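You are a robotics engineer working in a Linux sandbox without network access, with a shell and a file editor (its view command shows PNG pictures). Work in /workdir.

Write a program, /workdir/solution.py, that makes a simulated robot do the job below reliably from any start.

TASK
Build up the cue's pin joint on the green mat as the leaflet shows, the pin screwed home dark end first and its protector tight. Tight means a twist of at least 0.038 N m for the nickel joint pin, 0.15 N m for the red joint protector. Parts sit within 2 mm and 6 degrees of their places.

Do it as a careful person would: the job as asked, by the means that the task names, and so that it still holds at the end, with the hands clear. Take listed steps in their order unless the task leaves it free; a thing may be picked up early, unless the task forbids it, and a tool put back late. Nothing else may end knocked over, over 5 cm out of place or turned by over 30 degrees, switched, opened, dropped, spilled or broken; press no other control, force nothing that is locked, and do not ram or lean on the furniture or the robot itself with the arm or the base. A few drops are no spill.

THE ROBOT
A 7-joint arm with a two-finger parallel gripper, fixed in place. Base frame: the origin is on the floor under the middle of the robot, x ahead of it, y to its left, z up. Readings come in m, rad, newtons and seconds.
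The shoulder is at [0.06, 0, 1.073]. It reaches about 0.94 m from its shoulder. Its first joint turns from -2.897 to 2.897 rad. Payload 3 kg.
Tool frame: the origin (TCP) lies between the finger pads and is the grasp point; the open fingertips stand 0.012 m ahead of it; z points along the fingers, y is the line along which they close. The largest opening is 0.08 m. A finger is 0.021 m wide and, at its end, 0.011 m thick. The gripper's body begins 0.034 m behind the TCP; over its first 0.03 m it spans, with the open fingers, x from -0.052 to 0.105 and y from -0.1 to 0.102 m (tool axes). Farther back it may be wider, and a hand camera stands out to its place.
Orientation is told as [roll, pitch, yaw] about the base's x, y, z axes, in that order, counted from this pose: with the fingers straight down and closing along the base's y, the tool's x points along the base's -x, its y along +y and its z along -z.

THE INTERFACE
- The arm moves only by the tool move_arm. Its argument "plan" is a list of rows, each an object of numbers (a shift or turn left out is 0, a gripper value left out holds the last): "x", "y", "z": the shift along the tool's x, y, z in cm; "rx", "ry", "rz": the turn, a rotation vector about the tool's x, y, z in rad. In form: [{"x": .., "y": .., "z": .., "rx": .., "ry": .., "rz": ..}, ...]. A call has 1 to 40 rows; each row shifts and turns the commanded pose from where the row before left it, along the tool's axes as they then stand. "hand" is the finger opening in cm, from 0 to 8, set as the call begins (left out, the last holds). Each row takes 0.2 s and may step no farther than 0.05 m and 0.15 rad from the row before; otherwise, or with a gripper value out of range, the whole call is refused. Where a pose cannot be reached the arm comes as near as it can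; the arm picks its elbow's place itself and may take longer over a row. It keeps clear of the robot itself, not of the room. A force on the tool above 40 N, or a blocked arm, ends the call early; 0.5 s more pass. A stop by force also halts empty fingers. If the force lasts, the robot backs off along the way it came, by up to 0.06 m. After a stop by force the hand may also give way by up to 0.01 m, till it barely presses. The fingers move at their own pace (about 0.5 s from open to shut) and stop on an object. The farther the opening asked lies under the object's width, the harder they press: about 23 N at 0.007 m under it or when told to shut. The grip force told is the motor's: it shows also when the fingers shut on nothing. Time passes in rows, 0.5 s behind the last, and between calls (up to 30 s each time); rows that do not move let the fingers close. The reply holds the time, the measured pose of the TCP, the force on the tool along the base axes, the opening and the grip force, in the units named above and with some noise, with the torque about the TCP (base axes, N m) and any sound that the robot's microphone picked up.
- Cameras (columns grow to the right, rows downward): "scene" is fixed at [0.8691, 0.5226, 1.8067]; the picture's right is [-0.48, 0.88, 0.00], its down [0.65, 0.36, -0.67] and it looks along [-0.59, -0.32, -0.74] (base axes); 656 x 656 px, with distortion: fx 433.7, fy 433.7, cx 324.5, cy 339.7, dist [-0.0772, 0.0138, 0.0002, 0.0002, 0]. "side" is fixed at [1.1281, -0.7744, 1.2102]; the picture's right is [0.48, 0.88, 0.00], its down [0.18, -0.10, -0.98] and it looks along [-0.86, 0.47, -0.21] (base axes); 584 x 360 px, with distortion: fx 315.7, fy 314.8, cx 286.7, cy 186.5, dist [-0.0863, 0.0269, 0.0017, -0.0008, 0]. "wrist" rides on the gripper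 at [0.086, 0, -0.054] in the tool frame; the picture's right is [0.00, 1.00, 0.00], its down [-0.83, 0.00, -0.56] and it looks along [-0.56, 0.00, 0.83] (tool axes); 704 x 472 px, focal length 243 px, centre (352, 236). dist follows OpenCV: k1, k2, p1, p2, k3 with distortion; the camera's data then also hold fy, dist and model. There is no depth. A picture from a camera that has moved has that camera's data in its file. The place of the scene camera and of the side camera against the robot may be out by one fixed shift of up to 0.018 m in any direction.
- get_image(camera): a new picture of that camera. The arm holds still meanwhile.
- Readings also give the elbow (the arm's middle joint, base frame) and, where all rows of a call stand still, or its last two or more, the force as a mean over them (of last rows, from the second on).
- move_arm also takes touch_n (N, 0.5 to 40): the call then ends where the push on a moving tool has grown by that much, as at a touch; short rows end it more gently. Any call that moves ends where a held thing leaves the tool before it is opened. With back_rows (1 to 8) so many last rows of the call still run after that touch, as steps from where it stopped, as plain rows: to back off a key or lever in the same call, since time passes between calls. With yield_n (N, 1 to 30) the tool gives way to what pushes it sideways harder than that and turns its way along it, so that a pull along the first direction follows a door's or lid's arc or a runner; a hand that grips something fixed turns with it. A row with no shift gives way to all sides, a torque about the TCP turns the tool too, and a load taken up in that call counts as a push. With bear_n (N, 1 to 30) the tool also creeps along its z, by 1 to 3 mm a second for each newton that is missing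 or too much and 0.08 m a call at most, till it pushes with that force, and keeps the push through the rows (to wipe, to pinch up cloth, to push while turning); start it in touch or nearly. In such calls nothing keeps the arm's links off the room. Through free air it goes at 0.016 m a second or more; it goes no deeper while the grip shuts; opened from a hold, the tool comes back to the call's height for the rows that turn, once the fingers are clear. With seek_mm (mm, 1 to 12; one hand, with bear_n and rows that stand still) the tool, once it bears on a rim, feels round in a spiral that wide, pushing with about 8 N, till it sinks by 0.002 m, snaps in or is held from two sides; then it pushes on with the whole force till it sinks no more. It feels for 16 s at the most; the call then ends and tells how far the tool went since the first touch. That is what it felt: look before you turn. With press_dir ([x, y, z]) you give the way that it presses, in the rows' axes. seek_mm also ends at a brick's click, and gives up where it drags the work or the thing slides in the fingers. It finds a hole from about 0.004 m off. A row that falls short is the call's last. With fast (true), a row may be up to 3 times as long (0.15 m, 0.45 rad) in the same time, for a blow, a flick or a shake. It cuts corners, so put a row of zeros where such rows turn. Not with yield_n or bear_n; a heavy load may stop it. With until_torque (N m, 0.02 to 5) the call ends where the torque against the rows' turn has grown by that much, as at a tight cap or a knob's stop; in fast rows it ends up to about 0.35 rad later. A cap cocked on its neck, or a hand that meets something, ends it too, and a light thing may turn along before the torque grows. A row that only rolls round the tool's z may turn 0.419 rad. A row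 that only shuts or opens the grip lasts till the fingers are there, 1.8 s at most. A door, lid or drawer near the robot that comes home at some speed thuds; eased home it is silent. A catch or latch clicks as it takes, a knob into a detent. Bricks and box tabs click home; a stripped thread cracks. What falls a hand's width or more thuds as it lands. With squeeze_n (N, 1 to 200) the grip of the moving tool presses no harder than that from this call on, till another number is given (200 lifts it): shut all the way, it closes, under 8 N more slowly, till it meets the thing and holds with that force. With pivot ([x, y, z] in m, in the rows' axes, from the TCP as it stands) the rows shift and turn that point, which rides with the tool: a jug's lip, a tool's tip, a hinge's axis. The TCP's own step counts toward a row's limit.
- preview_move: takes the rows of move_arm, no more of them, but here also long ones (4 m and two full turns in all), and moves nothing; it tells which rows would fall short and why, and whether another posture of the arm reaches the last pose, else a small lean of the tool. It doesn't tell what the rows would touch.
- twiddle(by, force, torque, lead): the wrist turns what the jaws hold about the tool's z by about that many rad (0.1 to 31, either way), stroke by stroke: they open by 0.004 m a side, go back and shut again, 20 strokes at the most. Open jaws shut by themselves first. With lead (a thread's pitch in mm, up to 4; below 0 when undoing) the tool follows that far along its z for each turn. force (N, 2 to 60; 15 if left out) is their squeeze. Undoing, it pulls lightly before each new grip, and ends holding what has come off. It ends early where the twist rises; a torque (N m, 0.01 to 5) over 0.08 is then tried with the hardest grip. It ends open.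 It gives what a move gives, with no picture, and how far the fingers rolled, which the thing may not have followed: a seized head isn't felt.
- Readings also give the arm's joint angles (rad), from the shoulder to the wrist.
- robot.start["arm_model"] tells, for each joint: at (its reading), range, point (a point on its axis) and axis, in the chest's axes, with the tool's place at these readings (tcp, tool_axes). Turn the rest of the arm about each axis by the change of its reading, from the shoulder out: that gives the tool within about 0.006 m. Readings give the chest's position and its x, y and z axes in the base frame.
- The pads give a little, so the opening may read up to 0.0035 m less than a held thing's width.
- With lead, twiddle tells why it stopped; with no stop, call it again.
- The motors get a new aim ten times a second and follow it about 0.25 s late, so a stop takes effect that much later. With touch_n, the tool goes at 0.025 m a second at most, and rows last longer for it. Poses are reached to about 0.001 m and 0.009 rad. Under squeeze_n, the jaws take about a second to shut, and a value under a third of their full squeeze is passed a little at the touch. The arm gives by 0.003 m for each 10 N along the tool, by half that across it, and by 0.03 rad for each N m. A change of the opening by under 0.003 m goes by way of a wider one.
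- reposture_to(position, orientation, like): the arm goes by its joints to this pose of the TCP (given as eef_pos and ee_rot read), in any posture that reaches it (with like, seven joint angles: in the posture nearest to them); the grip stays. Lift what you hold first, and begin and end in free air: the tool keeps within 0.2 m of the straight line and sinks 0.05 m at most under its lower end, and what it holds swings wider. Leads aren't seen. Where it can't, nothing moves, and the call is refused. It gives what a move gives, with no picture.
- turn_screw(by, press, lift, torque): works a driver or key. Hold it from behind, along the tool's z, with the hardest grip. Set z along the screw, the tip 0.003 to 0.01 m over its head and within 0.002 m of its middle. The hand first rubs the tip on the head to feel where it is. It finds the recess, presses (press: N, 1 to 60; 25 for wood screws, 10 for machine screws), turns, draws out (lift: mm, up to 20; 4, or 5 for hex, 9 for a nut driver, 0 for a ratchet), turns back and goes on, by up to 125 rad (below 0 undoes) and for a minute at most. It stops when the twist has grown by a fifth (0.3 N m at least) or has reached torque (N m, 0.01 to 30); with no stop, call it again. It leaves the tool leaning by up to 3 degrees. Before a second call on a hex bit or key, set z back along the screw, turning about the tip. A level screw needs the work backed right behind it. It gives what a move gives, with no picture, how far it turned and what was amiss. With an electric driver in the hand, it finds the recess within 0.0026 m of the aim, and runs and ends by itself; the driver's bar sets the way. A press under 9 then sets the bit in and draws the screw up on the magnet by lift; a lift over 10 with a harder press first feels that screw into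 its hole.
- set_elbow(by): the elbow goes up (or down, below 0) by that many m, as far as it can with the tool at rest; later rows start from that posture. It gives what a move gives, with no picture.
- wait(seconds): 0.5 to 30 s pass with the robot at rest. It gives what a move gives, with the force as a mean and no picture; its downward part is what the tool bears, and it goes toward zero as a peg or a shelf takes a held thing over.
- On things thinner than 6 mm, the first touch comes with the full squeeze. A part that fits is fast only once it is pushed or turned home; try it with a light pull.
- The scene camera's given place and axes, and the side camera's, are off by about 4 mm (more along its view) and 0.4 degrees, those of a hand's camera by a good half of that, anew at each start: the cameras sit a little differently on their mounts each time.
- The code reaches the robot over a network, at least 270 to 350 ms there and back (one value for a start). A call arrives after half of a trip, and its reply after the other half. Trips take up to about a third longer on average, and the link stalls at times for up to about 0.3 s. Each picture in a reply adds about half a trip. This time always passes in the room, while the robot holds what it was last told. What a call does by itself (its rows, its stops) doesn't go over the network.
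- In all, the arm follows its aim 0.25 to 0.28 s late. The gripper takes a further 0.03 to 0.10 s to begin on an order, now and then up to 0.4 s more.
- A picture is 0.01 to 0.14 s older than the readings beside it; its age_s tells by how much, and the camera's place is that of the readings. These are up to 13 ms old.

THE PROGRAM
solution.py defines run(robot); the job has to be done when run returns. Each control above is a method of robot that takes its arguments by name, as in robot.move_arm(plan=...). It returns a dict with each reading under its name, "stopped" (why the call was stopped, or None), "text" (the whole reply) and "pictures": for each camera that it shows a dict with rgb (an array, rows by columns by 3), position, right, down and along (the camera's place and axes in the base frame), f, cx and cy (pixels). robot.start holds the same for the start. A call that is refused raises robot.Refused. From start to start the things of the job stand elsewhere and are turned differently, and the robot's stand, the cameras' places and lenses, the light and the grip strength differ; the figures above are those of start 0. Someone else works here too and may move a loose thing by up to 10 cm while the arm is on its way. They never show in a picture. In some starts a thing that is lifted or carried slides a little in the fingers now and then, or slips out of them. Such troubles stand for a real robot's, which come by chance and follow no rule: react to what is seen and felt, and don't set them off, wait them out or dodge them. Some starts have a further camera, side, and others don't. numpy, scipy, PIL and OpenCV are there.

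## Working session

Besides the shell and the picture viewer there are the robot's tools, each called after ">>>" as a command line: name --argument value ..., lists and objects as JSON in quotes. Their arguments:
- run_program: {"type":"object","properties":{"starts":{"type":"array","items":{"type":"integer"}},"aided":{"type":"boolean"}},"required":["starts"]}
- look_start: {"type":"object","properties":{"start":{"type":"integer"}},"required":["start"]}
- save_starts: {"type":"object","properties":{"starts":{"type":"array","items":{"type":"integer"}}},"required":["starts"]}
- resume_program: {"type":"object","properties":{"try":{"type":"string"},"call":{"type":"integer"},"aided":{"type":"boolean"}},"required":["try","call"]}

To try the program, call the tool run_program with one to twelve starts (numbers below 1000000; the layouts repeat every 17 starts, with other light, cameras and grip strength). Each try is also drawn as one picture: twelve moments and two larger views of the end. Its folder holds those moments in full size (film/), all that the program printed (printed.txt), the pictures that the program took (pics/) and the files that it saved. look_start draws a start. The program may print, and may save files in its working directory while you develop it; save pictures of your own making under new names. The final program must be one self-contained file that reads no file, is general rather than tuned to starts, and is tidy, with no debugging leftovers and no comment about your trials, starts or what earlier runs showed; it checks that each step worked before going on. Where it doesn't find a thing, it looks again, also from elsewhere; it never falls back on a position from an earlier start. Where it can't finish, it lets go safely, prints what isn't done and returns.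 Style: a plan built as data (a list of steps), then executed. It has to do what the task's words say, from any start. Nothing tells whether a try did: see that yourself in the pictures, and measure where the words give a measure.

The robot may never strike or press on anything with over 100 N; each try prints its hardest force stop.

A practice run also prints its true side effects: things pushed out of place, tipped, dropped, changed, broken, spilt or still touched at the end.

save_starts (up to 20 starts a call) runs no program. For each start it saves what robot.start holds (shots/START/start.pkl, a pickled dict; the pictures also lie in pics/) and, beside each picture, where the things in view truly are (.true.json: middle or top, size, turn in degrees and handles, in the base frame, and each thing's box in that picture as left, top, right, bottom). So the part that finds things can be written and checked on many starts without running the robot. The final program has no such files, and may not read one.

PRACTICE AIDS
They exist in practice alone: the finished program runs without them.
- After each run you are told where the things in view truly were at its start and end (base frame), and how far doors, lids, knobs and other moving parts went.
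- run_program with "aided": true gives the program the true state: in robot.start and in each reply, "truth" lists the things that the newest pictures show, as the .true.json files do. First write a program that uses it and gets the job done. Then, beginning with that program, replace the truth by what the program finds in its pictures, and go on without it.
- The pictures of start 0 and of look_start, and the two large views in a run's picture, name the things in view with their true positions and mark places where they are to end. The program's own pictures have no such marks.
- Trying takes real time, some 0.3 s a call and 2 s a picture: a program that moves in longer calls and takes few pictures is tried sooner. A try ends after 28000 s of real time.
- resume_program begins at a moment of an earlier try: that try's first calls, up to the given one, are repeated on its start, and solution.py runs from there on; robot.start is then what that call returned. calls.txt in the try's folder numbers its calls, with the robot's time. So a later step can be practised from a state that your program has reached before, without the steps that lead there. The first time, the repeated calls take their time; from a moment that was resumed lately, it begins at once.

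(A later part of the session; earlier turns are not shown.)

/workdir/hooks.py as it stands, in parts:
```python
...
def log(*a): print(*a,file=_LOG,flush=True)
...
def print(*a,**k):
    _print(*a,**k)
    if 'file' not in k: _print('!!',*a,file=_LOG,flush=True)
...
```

```bash
cd /workdir && for s in 27 44; do echo == $s; grep -v '^    #' runs/023_start$s/log.txt | grep -v -e 'SINK 2 over rest [23][0-9]' -e '^   [a-z]' -e POSE | cut -c1-140; done
```

```text
== 27
STEP find the green mat real 0 cpu 1
STEP find the parts real 19 cpu 8
STEP put on the black joint ring real 95 cpu 26
  CLOSE pic 14 black [399.4 507.5 742.5] tilt 0 sc 0.84 err [ 0.4 -0.5  0.5] ttilt 0 rating 0.84
  ONE pic 15 black [398.8 507.3 742.5] tilt 0 sc 0.71 err [-0.2 -0.7  0.5] ttilt 0 moved [-0.6 -0.2 -0. ]
  DOWN -0.9
  HELD [0.  0.  9.7] pitch -0.0
  ONE pic 16 black [390.  604.1 865.5] tilt 0 sc 0.76 err [0.  0.1 0.5] ttilt 0 moved [0.2 0.9 0. ]
  ONE pic 16 black [390.2 604.6 865.1] tilt 0 sc 0.76 err [0.2 0.6 0.1] ttilt 0 moved [ 0.4  1.3 -0.3]
  HELD [-0.8  0.   9.7] pitch 0.0
  TRUE in hand [-0.3 -0.8 10.5] tilt 0 centre [0.39, 0.604, 0.865]
  MISS pic 17 [-0.7 -0.2] held [0. 0. 9.]
  OFFER black [0. 0.] False
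  MISS pic 18 [-0.5  0.1] held [0.1 0.  9. ]
  OFFER black [0. 0.] False
  MISS pic 19 [0.4 0.3] held [-0.4 -0.   9.4]
  OFFER black [0. 0.] False
  SINK 2 over rest -0.1
  OFFER black [-1.  0.] True
  ARRIVED pic 20 True 0.94
STEP put on the purple stitch ring real 205 cpu 29
  CLOSE pic 22 purple [246.3 398.8 742.9] tilt 0 sc 0.80 err [ 0.3 -0.2 -0.1] ttilt 0 rating 0.80
  ONE pic 23 purple [246.7 399.6 742.9] tilt 0 sc 0.70 err [ 0.7  0.6 -0.1] ttilt 0 moved [ 0.4  0.7 -0. ]
  DOWN 0.5
  HELD [-0. -0.  9.] pitch -0.0
  ONE pic 24 purple [391.  602.5 864.3] tilt 0 sc 0.68 err [ 1.   0.5 -0.7] ttilt 0 moved [0.2 0.6 0. ]
  ONE pic 24 purple [390.8 601.7 864.9] tilt 0 sc 0.70 err [ 0.8 -0.3 -0.1] ttilt 0 moved [-0.  -0.2  0.6]
  HELD [-0.6 -0.   9. ] pitch 0.0
  TRUE in hand [0.1 0.8 8.1] tilt 0 centre [0.39, 0.602, 0.865]
  MISS pic 25 [-1.6 -0. ] held [1.4 0.  7.5]
  OFFER purple [0. 0.] False
  MISS pic 26 [0.2 0.2] held [ 0.3 -0.   8.3]
  OFFER purple [0. 0.] False
  SINK 2 over rest 1.1
  OFFER purple [0. 0.] True
  ARRIVED pic 27 True 0.66
STEP put on the brass joint ring real 302 cpu 30
  CLOSE pic 29 brass [535.2 513.  741.9] tilt 0 sc 0.83 err [ 0.2 -1.  -0.1] ttilt 0 rating 0.83
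  ONE pic 30 brass [534.5 513.2 741.9] tilt 0 sc 0.72 err [-0.5 -0.8 -0.1] ttilt 0 moved [-0.7  0.2  0. ]
  DOWN 1.5
!! put on the brass joint ring: the fingers did not get the brass joint ring
STEP let go real 332 cpu 31
STEP put on the brass joint ring real 335 cpu 31
  ARRIVED pic 31 False 0.12
SURVEY pic 36 station [390.8 603.2 739.9] cue [390.5 603.3 740. ] board [  -0.1 -150.5   -0. ] mount [ 83.3   1.3 -52.3]
  CLOSE pic 38 brass [535.3 514.4 741.9] tilt 0 sc 0.86 err [ 0.3  0.4 -0.1] ttilt 0 rating 0.86
  ONE pic 39 brass [535.8 514.2 741.9] tilt 0 sc 0.71 err [ 0.8  0.2 -0.1] ttilt 0 moved [ 0.5 -0.2  0. ]
!! put on the brass joint ring: the hand met something on its way down
STEP let go real 403 cpu 40
STEP put on the brass joint ring real 407 cpu 40
  ARRIVED pic 40 False 0.11
SURVEY pic 45 station [390.8 603.2 739.9] cue [390.5 603.3 740. ] board [  -0.2 -150.5   -0. ] mount [ 83.3   1.3 -52.3]
  CLOSE pic 47 brass [534.9 513.9 741.9] tilt 0 sc 0.84 err [-0.1 -0.1 -0.1] ttilt 0 rating 0.84
  ONE pic 48 brass [535.6 514.4 741.9] tilt 0 sc 0.85 err [ 0.6  0.4 -0.1] ttilt 0 moved [0.7 0.5 0. ]
  DOWN -0.3
!! put on the brass joint ring: the fingers did not get the brass joint ring
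STEP let go real 482 cpu 50
STEP put on the brass joint ring real 484 cpu 50
  ARRIVED pic 49 False 0.13
SURVEY pic 54 station [390.8 603.2 739.9] cue [390.5 603.3 740. ] board [   0.  -150.6   -0. ] mount [ 83.3   1.3 -52.3]
  CLOSE pic 56 brass [535.8 514.1 741.9] tilt 0 sc 0.86 err [ 0.8  0.1 -0.1] ttilt 0 rating 0.86
  ONE pic 57 brass [536.1 513.6 741.9] tilt 0 sc 0.72 err [ 1.1 -0.4 -0.1] ttilt 0 moved [ 0.3 -0.5  0. ]
  DOWN -0.3
  HELD [-0. -0. 10.] pitch -0.0
  ONE pic 58 brass [390.  602.7 864.2] tilt 0 sc 0.62 err [-0.   0.7  0.2] ttilt 0 moved [-0.2 -0.  -0. ]
  ONE pic 58 brass [390.1 603.  864. ] tilt 0 sc 0.62 err [0.1 1.  0. ] ttilt 0 moved [-0.1  0.2 -0.2]
  HELD [ 0.1  0.  10. ] pitch 0.0
  TRUE in hand [ 0.8 -0.3 11.1] tilt 0 centre [0.39, 0.602, 0.864]
  SINK 2 over rest 0.5
  OFFER brass [0. 0.] True
  ARRIVED pic 59 True 0.40
STEP put on the cream collar real 608 cpu 63
  CLOSE pic 61 cream [485.3 543.7 748.4] tilt 0 sc 0.85 err [ 0.3 -0.3  0.4] ttilt 0 rating 0.85
  ONE pic 62 cream [485.  544.2 748.4] tilt 0 sc 0.65 err [0.  0.2 0.4] ttilt 0 moved [-0.2  0.5  0. ]
  DOWN -0.4
!! put on the cream collar: the fingers did not get the cream joint collar
STEP let go real 633 cpu 64
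STEP put on the cream collar real 636 cpu 64
  ARRIVED pic 63 False 0.06
SURVEY pic 68 station [390.8 603.2 739.9] cue [390.5 603.3 740. ] board [  -0.2 -150.9   -0. ] mount [ 83.3   1.3 -52.3]
  CLOSE pic 70 cream [486.  543.7 747.9] tilt 0 sc 0.84 err [ 1.  -0.3 -0.1] ttilt 0 rating 0.84
  ONE pic 71 cream [484.7 543.7 747.9] tilt 0 sc 0.79 err [-0.3 -0.3 -0.1] ttilt 0 moved [-1.3  0.  -0. ]
  DOWN 0.7
  HELD [-0. -0.  4.] pitch -0.0
  ONE pic 72 cream [390.5 602.5 867.7] tilt 0 sc 0.62 err [ 0.5  1.5 -1.3] ttilt 0 moved [-0.1 -0.3  0. ]
  ONE pic 72 cream [390.4 602.2 867.9] tilt 0 sc 0.62 err [ 0.4  1.2 -1.1] ttilt 0 moved [-0.2 -0.6  0.2]
  HELD [0.3 0.  4. ] pitch 0.0
  TRUE in hand [ 1.6 -0.4  2.7] tilt 0 centre [0.39, 0.601, 0.869]
  SINK 2 over rest 1.2
  OFFER cream [0. 0.] True
  ARRIVED pic 73 True 0.69
STEP put in the pin, dark end first real 761 cpu 73
  CLOSE pic 75 nickel [471.8 452.6 786.9] tilt 0 sc 0.57 err [ 0.8 -0.4 -1.1] ttilt 0 rating 0.57
  ONE pic 76 nickel [470.9 452.6 786.9] tilt 0 sc 0.55 err [-0.1 -0.4 -1.1] ttilt 0 moved [-0.9 -0.   0. ]
  HELD [-0. -0. 12.] pitch -0.0
  ONE pic 77 pin's [389.2 604.3 862.8] tilt 0 sc 0.66 moved [-0.3  0.1  0. ]
  ONE pic 77 pin's [388.5 601.3 865.9] tilt 0 sc 0.68 moved [-0.9 -2.9  3.1]
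  HELD [-0.  0. 12.] pitch 0.0
  TRUE in hand [ 2.5 -0.3 10.9] tilt 0 centre [0.389, 0.602, 0.89]
  SINK 2 over rest -1.3
  OFFER nickel [0. 0.] True
  CHECK pic 79 True sc 0.51 over home 10.4
STEP screw the pin home real 834 cpu 75
  CHECK pic 81 True sc 0.50 over home -2.1
STEP tighten the pin real 984 cpu 75
  CHECK pic 83 True sc 0.52 over home -2.8
STEP put on the protector real 1009 cpu 76
  CLOSE pic 85 red [383.7 381.7 763.9] tilt 0 sc 0.76 err [ 0.7 -0.3 -0.1] ttilt 0 rating 0.76
  ONE pic 86 red [382.6 381.7 763.9] tilt 0 sc 0.68 err [-0.4 -0.3 -0.1] ttilt 0 moved [-1.2  0.   0. ]
  HELD [-0. -0.  2.] pitch -0.0
  ONE pic 87 red [393.1 605.9 903.4] tilt 0 sc 0.47 err [  2.1   1.9 -10.6] ttilt 1 moved [1.5 2.1 0. ]
  ONE pic 87 red [391.8 605.  904.5] tilt 0 sc 0.46 err [ 0.8  1.  -9.5] ttilt 1 moved [0.1 1.3 1. ]
  HELD [-2.4 -0.   2. ] pitch 0.0
  TRUE in hand [0.5 0.2 0.1] tilt 1 centre [0.391, 0.604, 0.914]
  SINK 2 over rest -1.2
  OFFER red [0. 0.] True
  CHECK pic 89 True sc 0.72 over home 8.4
STEP screw the protector home real 1097 cpu 77
  CHECK pic 91 True sc 0.77 over home -2.1
STEP tighten the protector real 1234 cpu 78
  CHECK pic 93 True sc 0.79 over home -2.3
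STEP probe real 1255 cpu 78
PROBE y 0 -75:- -65:- -55:45 -47:45 -40:34 -30:33 30:35 40:35 47:65 55:76 70:61 85:51 100:49 115:64
PROBE y 30 -75:- -65:85 -55:55 -47:44 -40:35 -30:33 30:33 40:36 47:48 55:60 70:- 85:- 100:- 115:-
PROBE y 50 -75:- -65:69 -55:45 -47:39 -40:32 -30:28 30:28 40:35 47:41 55:51 70:- 85:- 100:- 115:-
PROBE y 70 -75:- -65:73 -55:48 -47:41 -40:34 -30:29 30:30 40:34 47:43 55:53 70:- 85:- 100:- 115:-
PROBE y 90 -75:- -65:- -55:65 -47:50 -40:35 -30:35 30:34 40:34 47:55 55:86 70:- 85:- 100:- 115:-
PROBE y 110 -75:- -65:- -55:- -47:- -40:- -30:36 30:34 40:- 47:- 55:- 70:- 85:- 100:- 115:-
PROBE y -50 -65:91 -55:56 -47:46 -40:35 40:35 47:46 55:55 70:- 85:-
PROBE y -90 -65:- -55:- -47:63 -40:34 40:34 47:64 55:- 70:- 85:-
STEP take the hand away real 1805 cpu 81
!! The pin joint is built.
END real 1806 cpu 81
== 44
STEP find the green mat real 0 cpu 1
STEP find the parts real 19 cpu 8
STEP put on the black joint ring real 97 cpu 26
  CLOSE pic 14 black [399.  508.4 741.2] tilt 0 sc 0.70 err [-0.   0.4 -0.8] ttilt 0 rating 0.70
  ONE pic 15 black [398.9 509.3 741.2] tilt 0 sc 0.63 err [-0.1  1.3 -0.8] ttilt 0 moved [-0.1  0.9  0. ]
  DOWN 1.8
!! put on the black joint ring: the fingers did not get the black joint ring
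STEP let go real 123 cpu 27
STEP put on the black joint ring real 127 cpu 27
  ARRIVED pic 16 False 0.06
SURVEY pic 21 station [389.8 603.9 739.2] cue [389.5 603.3 739.6] board [  -0.4 -150.8   -0. ] mount [ 82.2   0.7 -51.3]
  CLOSE pic 23 black [397.4 507.3 742.7] tilt 0 sc 0.71 err [-0.6 -0.7  0.7] ttilt 0 rating 0.71
  ONE pic 24 black [397.8 507.3 742.7] tilt 0 sc 0.64 err [-0.2 -0.7  0.7] ttilt 0 moved [ 0.4 -0.1  0. ]
  DOWN 1.0
  HELD [-4.   0.   8.7] pitch -0.0
  ONE pic 25 black [387.7 603.3 863.9] tilt 0 sc 0.66 err [-0.3 -0.7  0.9] ttilt 0 moved [-0.1 -0.9  0. ]
  ONE pic 25 black [388.  604.9 862.7] tilt 0 sc 0.68 err [ 0.   0.9 -0.3] ttilt 0 moved [ 0.2  0.7 -1.2]
  HELD [-3.2 -0.   8.7] pitch 0.0
  TRUE in hand [-3.5  0.1 10.4] tilt 0 centre [0.388, 0.604, 0.863]
  SINK 2 over rest 1.0
  OFFER black [0. 0.] True
  ARRIVED pic 26 True 0.96
STEP put on the purple stitch ring real 260 cpu 43
  CLOSE pic 28 purple [246.3 399.3 742.2] tilt 0 sc 0.67 err [ 0.3  0.3 -0.8] ttilt 0 rating 0.67
  ONE pic 29 purple [246.7 400.1 742.2] tilt 0 sc 0.64 err [ 0.7  1.1 -0.8] ttilt 0 moved [0.4 0.7 0. ]
  DOWN 1.6
!! put on the purple stitch ring: the fingers did not get the purple stitch ring
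STEP let go real 283 cpu 43
STEP put on the purple stitch ring real 285 cpu 43
  ARRIVED pic 30 False 0.05
SURVEY pic 35 station [389.8 603.9 739.2] cue [389.5 603.3 739.6] board [  -0.7 -150.5   -0. ] mount [ 82.2   0.7 -51.3]
  CLOSE pic 37 purple [244.2 399.6 742.2] tilt 0 sc 0.76 err [ 0.2 -0.4 -0.8] ttilt 0 rating 0.76
  ONE pic 38 purple [242.9 398.5 742.2] tilt 0 sc 0.76 err [-1.1 -1.5 -0.8] ttilt 0 moved [-1.2 -1.1  0. ]
  DOWN 1.3
  HELD [0. 0. 9.] pitch -0.0
  ONE pic 39 purple [390.6 604.7 866.4] tilt 0 sc 0.62 err [-0.4 -0.3 -0.6] ttilt 0 moved [0.8 2.4 0. ]
  ONE pic 39 purple [390.5 604.1 866.8] tilt 0 sc 0.62 err [-0.5 -0.9 -0.2] ttilt 0 moved [0.6 1.9 0.4]
  HELD [-2.6 -0.   9. ] pitch 0.0
  TRUE in hand [-2.7  0.2  8.4] tilt 0 centre [0.391, 0.605, 0.867]
  SINK 2 over rest 0.9
  OFFER purple [0. 0.] True
  ARRIVED pic 40 True 0.54
STEP put on the brass joint ring real 424 cpu 55
  CLOSE pic 42 brass [535.3 514.3 741.2] tilt 0 sc 0.74 err [ 0.3  0.3 -0.8] ttilt 0 rating 0.74
  ONE pic 43 brass [535.2 515.  741.2] tilt 0 sc 0.65 err [ 0.2  1.  -0.8] ttilt 0 moved [-0.1  0.7  0. ]
  DOWN 2.1
  HELD [-0.  0. 10.] pitch -0.0
  ONE pic 44 brass [390.7 606.4 864.6] tilt 0 sc 0.57 err [ 0.7  1.4 -0.4] ttilt 2 moved [0.2 0.8 0. ]
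  ONE pic 44 brass [390.8 606.5 864.6] tilt 0 sc 0.57 err [ 0.8  1.5 -0.4] ttilt 2 moved [ 0.2  0.8 -0. ]
  HELD [-0.8  0.  10. ] pitch 0.0
  TRUE in hand [0.4 0.4 9.8] tilt 2 centre [0.39, 0.605, 0.865]
  MISS pic 45 [-1.5  1. ] held [-0.7  0.   9.9]
  OFFER brass [0. 0.] False
  SINK 2 over rest 1.1
  OFFER brass [0. 0.] True
  ARRIVED pic 46 True 0.25
STEP put on the cream collar real 513 cpu 57
  CLOSE pic 48 cream [440.5 520.7 747.2] tilt 0 sc 0.65 err [-0.5  0.7 -0.8] ttilt 0 rating 0.65
  ONE pic 49 cream [441.2 521.  747.2] tilt 0 sc 0.70 err [ 0.2  1.  -0.8] ttilt 0 moved [0.7 0.3 0. ]
  DOWN 0.2
!! put on the cream collar: a move was stopped (stopped in row 9: the held thing left the tool; the commanded pose is now the measured one)
STEP let go real 545 cpu 57
STEP put on the cream collar real 548 cpu 57
  ARRIVED pic 50 False 0.07
SURVEY pic 55 station [389.8 603.9 739.2] cue [389.5 603.3 739.6] board [  -0.2 -150.6   -0. ] mount [ 82.2   0.7 -51.3]
  CLOSE pic 57 cream [442.2 519.3 747.2] tilt 0 sc 0.63 err [ 2.2  0.3 -0.8] ttilt 0 rating 0.63
  ONE pic 58 cream [439.4 517.1 747.2] tilt 0 sc 0.70 err [-0.6 -1.9 -0.8] ttilt 0 moved [-2.8 -2.2  0. ]
  DOWN 0.4
  HELD [ 0. -0.  4.] pitch -0.0
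  ONE pic 59 cream [388.4 603.8 871. ] tilt 0 sc 0.49 err [ 0.4 -0.2  0. ] ttilt 0 moved [ 0.1  1.5 -0. ]
  ONE pic 59 cream [388.5 604.2 870.8] tilt 0 sc 0.49 err [ 0.5  0.2 -0.2] ttilt 0 moved [ 0.3  1.8 -0.2]
  HELD [-1.5  0.   4. ] pitch -0.0
  TRUE in hand [-1.8  0.4  4.1] tilt 0 centre [0.388, 0.604, 0.871]
  SINK 2 over rest 0.8
  OFFER cream [0. 0.] True
  ARRIVED pic 60 True 0.64
STEP put in the pin, dark end first real 675 cpu 67
  CLOSE pic 62 nickel [471.3 453.3 786.2] tilt 0 sc 0.53 err [ 0.3  0.3 -1.8] ttilt 0 rating 0.53
  ONE pic 63 nickel [471.3 453.8 786.2] tilt 0 sc 0.50 err [ 0.3  0.8 -1.8] ttilt 0 moved [0.1 0.6 0. ]
  HELD [ 0. -0. 12.] pitch -0.0
  ONE pic 64 pin's [389.2 603.9 864.8] tilt 0 sc 0.67 moved [-0.1 -0.2  0. ]
  ONE pic 64 pin's [389.  603.1 865.6] tilt 0 sc 0.68 moved [-0.3 -1.   0.8]
  HELD [ 0.2  0.  12. ] pitch 0.0
  TRUE in hand [-0.6 -0.7 10.4] tilt 0 centre [0.39, 0.604, 0.892]
  SINK 2 over rest -0.0
  OFFER nickel [0. 0.] True
  CHECK pic 66 True sc 0.44 over home 10.6
STEP screw the pin home real 753 cpu 69
  CHECK pic 68 True sc 0.45 over home -1.4
STEP tighten the pin real 890 cpu 69
  CHECK pic 70 True sc 0.46 over home 0.1
STEP put on the protector real 917 cpu 70
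  CLOSE pic 72 red [381.8 382.3 764.4] tilt 1 sc 0.75 err [-1.2  0.3  0.4] ttilt 0 rating 0.75
  ONE pic 73 red [382.4 380.  764.4] tilt 1 sc 0.65 err [-0.6 -2.   0.4] ttilt 0 moved [ 0.6 -2.3  0. ]
  HELD [0. 0. 2.] pitch 0.0
  ONE pic 74 red [393.  603.1 904.2] tilt 0 sc 0.48 err [-1.   0.1 -7.8] ttilt 0 moved [-0.   0.1 -0. ]
  ONE pic 74 red [393.5 605.3 901.6] tilt 0 sc 0.49 err [ -0.5   2.3 -10.4] ttilt 0 moved [ 0.5  2.3 -2.5]
  HELD [-0.1  0.   2. ] pitch -0.0
  TRUE in hand [-0.8 -0.8  3.2] tilt 0 centre [0.394, 0.603, 0.912]
  OFFER red [0. 0.] True
  SINK 2 over rest 1.6
  CHECK pic 76 True sc 0.69 over home 8.6
STEP screw the protector home real 1017 cpu 71
  CHECK pic 78 True sc 0.74 over home -2.2
STEP tighten the protector real 1165 cpu 71
  CHECK pic 80 True sc 0.68 over home -1.2
STEP probe real 1190 cpu 72
PROBE y 0 -75:- -65:47 -55:46 -47:44 -40:34 -30:35 30:34 40:35 47:65 55:74 70:58 85:48 100:49 115:66
PROBE y 30 -75:- -65:79 -55:55 -47:45 -40:34 -30:32 30:34 40:35 47:45 55:58 70:- 85:- 100:- 115:-
PROBE y 50 -75:- -65:69 -55:48 -47:38 -40:32 -30:27 30:27 40:34 47:41 55:49 70:- 85:- 100:- 115:-
PROBE y 70 -75:- -65:78 -55:47 -47:40 -40:33 -30:28 30:28 40:32 47:42 55:53 70:- 85:- 100:- 115:-
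PROBE y 90 -75:- -65:- -55:64 -47:50 -40:34 -30:34 30:33 40:35 47:58 55:86 70:- 85:- 100:- 115:-
PROBE y 110 -75:- -65:- -55:- -47:- -40:- -30:35 30:35 40:- 47:- 55:- 70:- 85:- 100:- 115:-
PROBE y -50 -65:85 -55:57 -47:46 -40:35 40:36 47:47 55:57 70:- 85:-
PROBE y -90 -65:- -55:- -47:66 -40:34 40:33 47:66 55:- 70:- 85:-
STEP take the hand away real 1723 cpu 74
!! The pin joint is built.
END real 1725 cpu 74
```

```bash
cd /workdir && for s in 27 44; do echo == $s; grep -B5 -e '^!! put' runs/023_start$s/log.txt | grep -v -e ONE -e CLOSE| cut -c1-230; done; grep -n 'above 40\|40 N\|limit' runs/023_start*/log.txt | cut -c1-250 | head
```

```text
== 27
    #118 mv6 touch_n=1.5 t264 p 535.8 514.0 751.8 r -0.00 -0.00 1.30 F 0.0 -0.6 -0.2 M 0.02 w 36.4 g 0 stopped in row 4: TOUCH
    #119 mv4 bear_n=1.5 t265 p 533.5 513.9 753.4 r 0.00 -0.00 1.30 F -0.1 -0.3 1.7 M 0.03 w 36.4 g 0 
  DOWN 1.5
    #120 mv3 hand=0 t266 p 533.3 513.5 753.4 r 0.00 -0.00 1.30 F -0.7 -1.1 5.8 M 0.04 w 30.6 g 0 stopped in row 1: the force on the tool passed its limit at 40 N (the readings are from after the stop)
    #121 mv3 hand=3.66 t268 p 533.7 513.9 753.4 r 0.00 -0.00 1.30 F -0.2 -0.1 0.3 M -0.01 w 36.3 g 0 
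!! put on the brass joint ring: the fingers did not get the brass joint ring
--
    #141 mv3 hand=3.66 t318 p 540.5 489.7 877.6 r 0.00 0.01 1.92 F -0.1 0.1 0.0 M 0.01 w 36.9 g 0 
    #142 mv4 t319 p 536.0 515.7 874.7 r 0.00 0.00 1.84 F -0.2 0.3 -0.5 M -0.02 w 36.9 g 0 
    #143 mv25 touch_n=3 t325 p 535.6 515.1 781.0 r 0.00 0.00 1.83 F 0.6 0.1 0.5 M 0.00 w 36.9 g 0 
    #145 mv8 touch_n=3 t328 p 534.3 515.1 764.8 r 0.00 0.00 1.83 F 0.3 0.7 0.1 M -0.08 w 36.9 g 0 stopped in row 7: TOUCH
!! put on the brass joint ring: the hand met something on its way down
--
    #170 mv6 touch_n=1.5 t396 p 535.3 514.2 751.9 r 0.00 0.00 -1.83 F 0.2 0.4 1.7 M -0.03 w 36.9 g 0 stopped in row 5: TOUCH
    #171 mv4 bear_n=1.5 t397 p 535.1 513.5 751.6 r 0.00 0.00 -1.84 F -0.4 0.5 2.1 M 0.01 w 36.9 g 0 
  DOWN -0.3
    #172 mv3 hand=0 t398 p 535.1 513.1 751.6 r -0.00 0.00 -1.84 F -0.8 -0.9 5.8 M -0.02 w 25.2 g 0 stopped in row 1: the force on the tool passed its limit at 40 N (the readings are from after the stop)
    #173 mv3 hand=3.66 t400 p 535.1 513.0 751.6 r 0.00 0.00 -1.84 F -0.2 -0.3 0.2 M 0.01 w 36.9 g 0 
!! put on the brass joint ring: the fingers did not get the brass joint ring
--
    #225 mv6 touch_n=1.5 t528 p 487.1 542.8 751.7 r -0.01 0.01 1.83 F 0.1 0.1 0.3 M 0.01 w 37.2 g 0 stopped in row 4: TOUCH
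    #226 mv4 bear_n=1.5 t530 p 487.2 542.9 751.6 r -0.00 0.01 1.83 F -0.1 -0.4 1.7 M 0.02 w 37.2 g 0 
  DOWN -0.4
    #227 mv3 hand=0 t531 p 486.9 543.6 752.5 r -0.00 0.01 1.83 F -0.9 -0.7 4.1 M -0.04 w 35.0 g 5 stopped in row 1: the force on the tool passed its limit at 40 N (the readings are from after the stop)
    #228 mv3 hand=3.68 t532 p 486.8 543.5 752.4 r -0.00 0.01 1.83 F 0.1 0.0 0.1 M 0.02 w 37.2 g 0 
!! put on the cream collar: the fingers did not get the cream joint collar
== 44
    #36 mv6 touch_n=1.5 t100 p 399.0 508.5 753.1 r 0.00 0.01 1.83 F 0.1 0.5 0.3 M 0.01 w 29.1 g 0 stopped in row 5: TOUCH
    #37 mv4 bear_n=1.5 t101 p 399.1 508.2 753.0 r 0.00 0.00 1.82 F -0.2 0.4 1.6 M -0.07 w 29.1 g 0 
  DOWN 1.8
    #38 mv3 hand=0 t102 p 398.8 508.1 753.0 r 0.00 0.00 1.82 F -0.2 0.6 5.8 M 0.02 w 26.7 g 0 stopped in row 1: the force on the tool passed its limit at 40 N (the readings are from after the stop)
    #39 mv3 hand=2.94 t104 p 398.7 508.1 753.0 r 0.00 0.00 1.82 F 0.1 0.2 0.0 M 0.00 w 28.9 g 0 
!! put on the black joint ring: the fingers did not get the black joint ring
--
    #92 mv6 touch_n=1.5 t242 p 245.0 400.0 752.9 r -0.00 0.00 1.31 F 0.3 -0.8 -0.1 M 0.00 w 37.1 g 0 stopped in row 3: TOUCH
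    #93 mv4 bear_n=1.5 t243 p 245.0 400.0 752.8 r -0.00 0.00 1.31 F -0.2 -0.3 2.2 M 0.03 w 37.1 g 0 
  DOWN 1.6
    #94 mv3 hand=0 t245 p 244.1 400.1 753.1 r 0.00 0.00 1.31 F -1.5 -2.2 9.0 M 0.00 w 25.3 g 0 stopped in row 1: the force on the tool passed its limit at 40 N (the readings are from after the stop)
    #95 mv3 hand=3.66 t246 p 245.6 402.5 751.7 r -0.00 0.00 1.31 F -0.1 -0.0 -0.0 M 0.00 w 36.2 g 0 
!! put on the purple stitch ring: the fingers did not get the purple stitch ring
--
    #180 mv6 touch_n=1.5 t449 p 440.7 520.8 751.4 r -0.00 0.01 1.30 F -0.2 0.5 0.7 M 0.01 w 37.1 g 0 stopped in row 4: TOUCH
    #181 mv4 bear_n=1.5 t450 p 440.7 520.8 751.4 r -0.00 0.00 1.30 F -0.2 -0.4 2.0 M -0.05 w 37.1 g 1 
  DOWN 0.2
    #182 mv3 hand=0 t452 p 440.9 520.8 751.6 r 0.00 -0.00 1.31 F -0.5 0.3 2.7 M 0.02 w 21.5 g 42 
    #183 mv12 t454 p 440.6 519.4 828.3 r -0.00 -0.00 1.31 F 0.7 -0.3 0.8 M 0.03 w 0.1 g 31 stopped in row 9: the held thing left the tool
!! put on the cream collar: a move was stopped (stopped in row 9: the held thing left the tool; the commanded pose is now the measured one)
runs/023_start27/log.txt:135:    #120 mv3 hand=0 t266 p 533.3 513.5 753.4 r 0.00 -0.00 1.30 F -0.7 -1.1 5.8 M 0.04 w 30.6 g 0 stopped in row 1: the force on the tool passed its limit at 40 N (the readings are from after the stop)
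runs/023_start27/log.txt:192:    #172 mv3 hand=0 t398 p 535.1 513.1 751.6 r -0.00 0.00 -1.84 F -0.8 -0.9 5.8 M -0.02 w 25.2 g 0 stopped in row 1: the force on the tool passed its limit at 40 N (the readings are from after the stop)
runs/023_start27/log.txt:257:    #227 mv3 hand=0 t531 p 486.9 543.6 752.5 r -0.00 0.01 1.83 F -0.9 -0.7 4.1 M -0.04 w 35.0 g 5 stopped in row 1: the force on the tool passed its limit at 40 N (the readings are from after the stop)
runs/023_start44/log.txt:29:    #38 mv3 hand=0 t102 p 398.8 508.1 753.0 r 0.00 0.00 1.82 F -0.2 0.6 5.8 M 0.02 w 26.7 g 0 stopped in row 1: the force on the tool passed its limit at 40 N (the readings are from after the stop)
runs/023_start44/log.txt:97:    #94 mv3 hand=0 t245 p 244.1 400.1 753.1 r 0.00 0.00 1.31 F -1.5 -2.2 9.0 M 0.00 w 25.3 g 0 stopped in row 1: the force on the tool passed its limit at 40 N (the readings are from after the stop)
runs/023_start44/log.txt:129:    #122 mv3 hand=0 t319 p 242.7 401.8 752.5 r 0.00 0.00 -1.57 F -0.6 -0.9 4.4 M -0.01 w 20.9 g 42 stopped in row 1: the force on the tool passed its limit at 40 N (the readings are from after the stop)
```

```bash
cd /workdir; grep -h -A2 'touch_n=2 ' runs/02[12]*/log.txt | grep '#' | awk '{o=""; for(i=2;i<=NF;i++){ if($i=="p") o=o" p "$(i+1)" "$(i+2)" "$(i+3); if($i=="F") o=o" Fz "$(i+3); if($i=="w") o=o" w "$(i+1)}; printf "%s %s |", $2, o; if(NR%3==0) print ""}'; grep -h -B1 -A1 'touch_n=1.5' runs/023*/log.txt | grep -A1 -B1 'mv6 touch' | grep '#' | cut -c1-100 | head -12
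```

```text
mv7  p 400.9 507.6 751.5 Fz 1.2 w 29.6 |mv2  p 399.3 508.8 752.4 Fz 0.0 w 29.6 |mv3  p 399.4 508.7 752.4 Fz 0.0 w 21.3 |
mv7  p 244.9 400.3 752.3 Fz -0.1 w 37.1 |mv2  p 245.8 401.3 753.4 Fz -0.2 w 37.1 |mv3  p 245.7 401.3 753.4 Fz -0.1 w 21.0 |
mv7  p 535.8 514.1 750.6 Fz -0.2 w 36.8 |mv2  p 535.9 514.1 750.6 Fz -0.6 w 36.8 |mv3  p 535.7 513.9 750.6 Fz 0.2 w 21.3 |
mv7  p 439.1 521.0 751.6 Fz 1.0 w 37.0 |mv2  p 439.2 521.0 751.6 Fz -0.2 w 37.0 |mv3  p 438.1 520.3 752.7 Fz -0.2 w 21.8 |
mv7  p 147.4 520.0 752.4 Fz -0.4 w 36.1 |mv2  p 147.3 521.6 754.0 Fz 0.1 w 36.1 |mv3  p 147.3 521.6 754.0 Fz -0.1 w 20.8 |
mv7  p 166.1 677.6 752.6 Fz 0.7 w 36.7 |mv2  p 165.7 677.1 751.2 Fz -0.7 w 36.7 |mv3  p 165.8 677.1 751.1 Fz 0.1 w 21.2 |
mv7  p 216.9 547.4 752.1 Fz -0.3 w 36.8 |mv2  p 218.2 548.4 752.3 Fz 0.4 w 36.8 |mv3  p 218.6 548.0 752.4 Fz 0.0 w 21.1 |
mv7  p 274.4 682.3 757.1 Fz 0.6 w 36.6 |mv2  p 274.4 682.4 757.2 Fz -0.2 w 36.6 |mv3  p 274.2 681.1 758.1 Fz 0.3 w 20.7 |
mv7  p 408.4 553.6 753.6 Fz 0.1 w 36.2 |mv2  p 408.4 553.6 753.7 Fz -0.7 w 36.2 |mv3  p 408.4 553.7 753.7 Fz 0.0 w 21.1 |
mv7  p 229.1 561.8 751.8 Fz 0.2 w 37.1 |mv2  p 229.1 561.9 751.8 Fz 0.4 w 37.1 |mv3  p 229.1 561.7 752.5 Fz 0.2 w 21.3 |
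mv7  p 313.0 453.1 751.5 Fz 0.5 w 37.1 |mv2  p 313.0 453.0 751.5 Fz 0.1 w 37.1 |mv3  p 312.9 453.0 751.5 Fz -0.2 w 21.3 |
mv7  p 503.9 442.0 752.3 Fz 1.3 w 37.4 |mv2  p 503.9 442.0 752.3 Fz 0.6 w 37.4 |mv3  p 503.9 442.0 752.3 Fz -0.0 w 22.0 |
mv7  p 398.7 508.6 753.0 Fz 0.4 w 29.7 |mv2  p 398.7 508.6 753.0 Fz 1.0 w 29.7 |mv3  p 398.7 508.6 753.0 Fz 0.4 w 21.1 |
mv7  p 398.2 508.7 752.6 Fz 0.9 w 29.8 |mv2  p 398.2 508.7 752.6 Fz -0.9 w 29.8 |mv3  p 397.7 508.3 752.6 Fz 0.2 w 20.9 |
mv7  p 246.9 399.7 751.8 Fz 0.1 w 37.0 |mv2  p 246.9 399.7 751.8 Fz -0.2 w 37.0 |mv3  p 246.9 399.7 751.8 Fz 0.1 w 21.1 |
mv7  p 526.2 571.7 751.5 Fz -0.3 w 36.1 |mv2  p 526.2 571.7 751.5 Fz -0.3 w 36.1 |mv3  p 526.2 571.7 751.5 Fz 0.1 w 21.1 |
mv7  p 437.9 518.0 752.9 Fz -0.2 w 37.2 |mv2  p 437.9 518.0 752.9 Fz -0.8 w 37.2 |mv3  p 437.8 517.9 752.9 Fz 0.1 w 21.5 |
    #35 mv8 touch_n=3 t96 p 400.0 507.1 755.1 r -0.01 -0.01 1.83 F -0.2 0.1 0.2 M 0.02 w 29.8 g 0 
    #36 mv6 touch_n=1.5 t98 p 398.6 507.5 751.3 r -0.01 -0.01 1.83 F 0.6 -0.1 0.8 M 0.03 w 29.8 g 0 
    #37 mv4 bear_n=1.5 t100 p 398.6 507.5 751.3 r -0.01 -0.01 1.83 F -0.3 -0.3 2.2 M -0.03 w 29.8 g 
    #78 mv8 touch_n=3 t182 p 245.6 397.2 756.9 r 0.00 0.00 1.31 F 0.6 -0.2 -0.1 M -0.04 w 37.2 g 0 
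    #79 mv6 touch_n=1.5 t184 p 245.0 400.5 752.4 r 0.00 0.00 1.31 F 0.8 0.2 0.4 M 0.01 w 37.2 g 0 st
    #80 mv4 bear_n=1.5 t185 p 245.0 400.6 752.4 r 0.00 0.00 1.31 F -0.3 -0.9 2.3 M -0.02 w 37.2 g 0 
    #117 mv8 touch_n=3 t262 p 534.9 512.9 755.1 r 0.00 -0.00 1.31 F -1.1 -0.6 0.5 M -0.01 w 36.1 g 0
    #118 mv6 touch_n=1.5 t264 p 535.8 514.0 751.8 r -0.00 -0.00 1.30 F 0.0 -0.6 -0.2 M 0.02 w 36.4 g
    #119 mv4 bear_n=1.5 t265 p 533.5 513.9 753.4 r 0.00 -0.00 1.30 F -0.1 -0.3 1.7 M 0.03 w 36.4 g 0
    #169 mv8 touch_n=3 t394 p 536.0 513.2 756.5 r 0.00 0.00 -1.83 F -0.3 -0.8 0.0 M 0.01 w 36.9 g 0 
    #170 mv6 touch_n=1.5 t396 p 535.3 514.2 751.9 r 0.00 0.00 -1.83 F 0.2 0.4 1.7 M -0.03 w 36.9 g 0
    #171 mv4 bear_n=1.5 t397 p 535.1 513.5 751.6 r 0.00 0.00 -1.84 F -0.4 0.5 2.1 M 0.01 w 36.9 g 0 
```

```bash
cd /workdir && cat > /tmp/p.py <<'E'
import re,numpy as np
from scipy.optimize import least_squares
D=[]
for s in (27,44):
    for l in open('/workdir/runs/023_start%d/log.txt'%s):
        if l.startswith('PROBE'):
            y=int(l.split()[2])
            for t in l.split()[3:]:
                x,z=t.split(':'); D.append((int(x),y,np.nan if z=='-' else float(z)))
D=np.array(D)
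prof=np.array([(8.3,0),(9.2,1),(10,2),(10.9,3)])
def depth(p,x,y):
    d=np.hypot(x-p[0],y-p[1]); out=[]
    for r,dz in prof: e=np.maximum(d-r,0); out.append(p[2]+dz-np.sqrt(np.maximum(p[3]**2-e**2,0)))
    return np.min(out,0)
for sel,p0 in ((lambda x,y,z:(y>=30)&((z>37)|(y==50)|(y==70)),(0,58,80,56)),(lambda x,y,z:(y<0)&(z>37),(0,-55,87,55))):
    x,y,z=D[~np.isnan(D[:,2])].T; m=sel(x,y,z); r=least_squares(lambda p:depth(p,x[m],y[m])-z[m],p0,loss='soft_l1'); print(r.x.round(1),np.round(r.fun).astype(int))
E
python /tmp/p.py
```

```text
[-1.2 55.5 78.2 55.1] [-7  0  1  0  0 -2  2 -1  1 -1  0 -1 -1 -1  0  1 -1  0  0  0  2 -1  0  1
  1  0 -8 -1  0  0  3  2 -2 -1  0  1  0  1  0 -1  1 -5  2  0  1  1  2  4
  0  0  2  1 -3 -8]
[ -0.1 -53.2  84.6  54.2] [-6  0  1  1  1  1  0  0 -1  1  0 -1 -2 -2]
```

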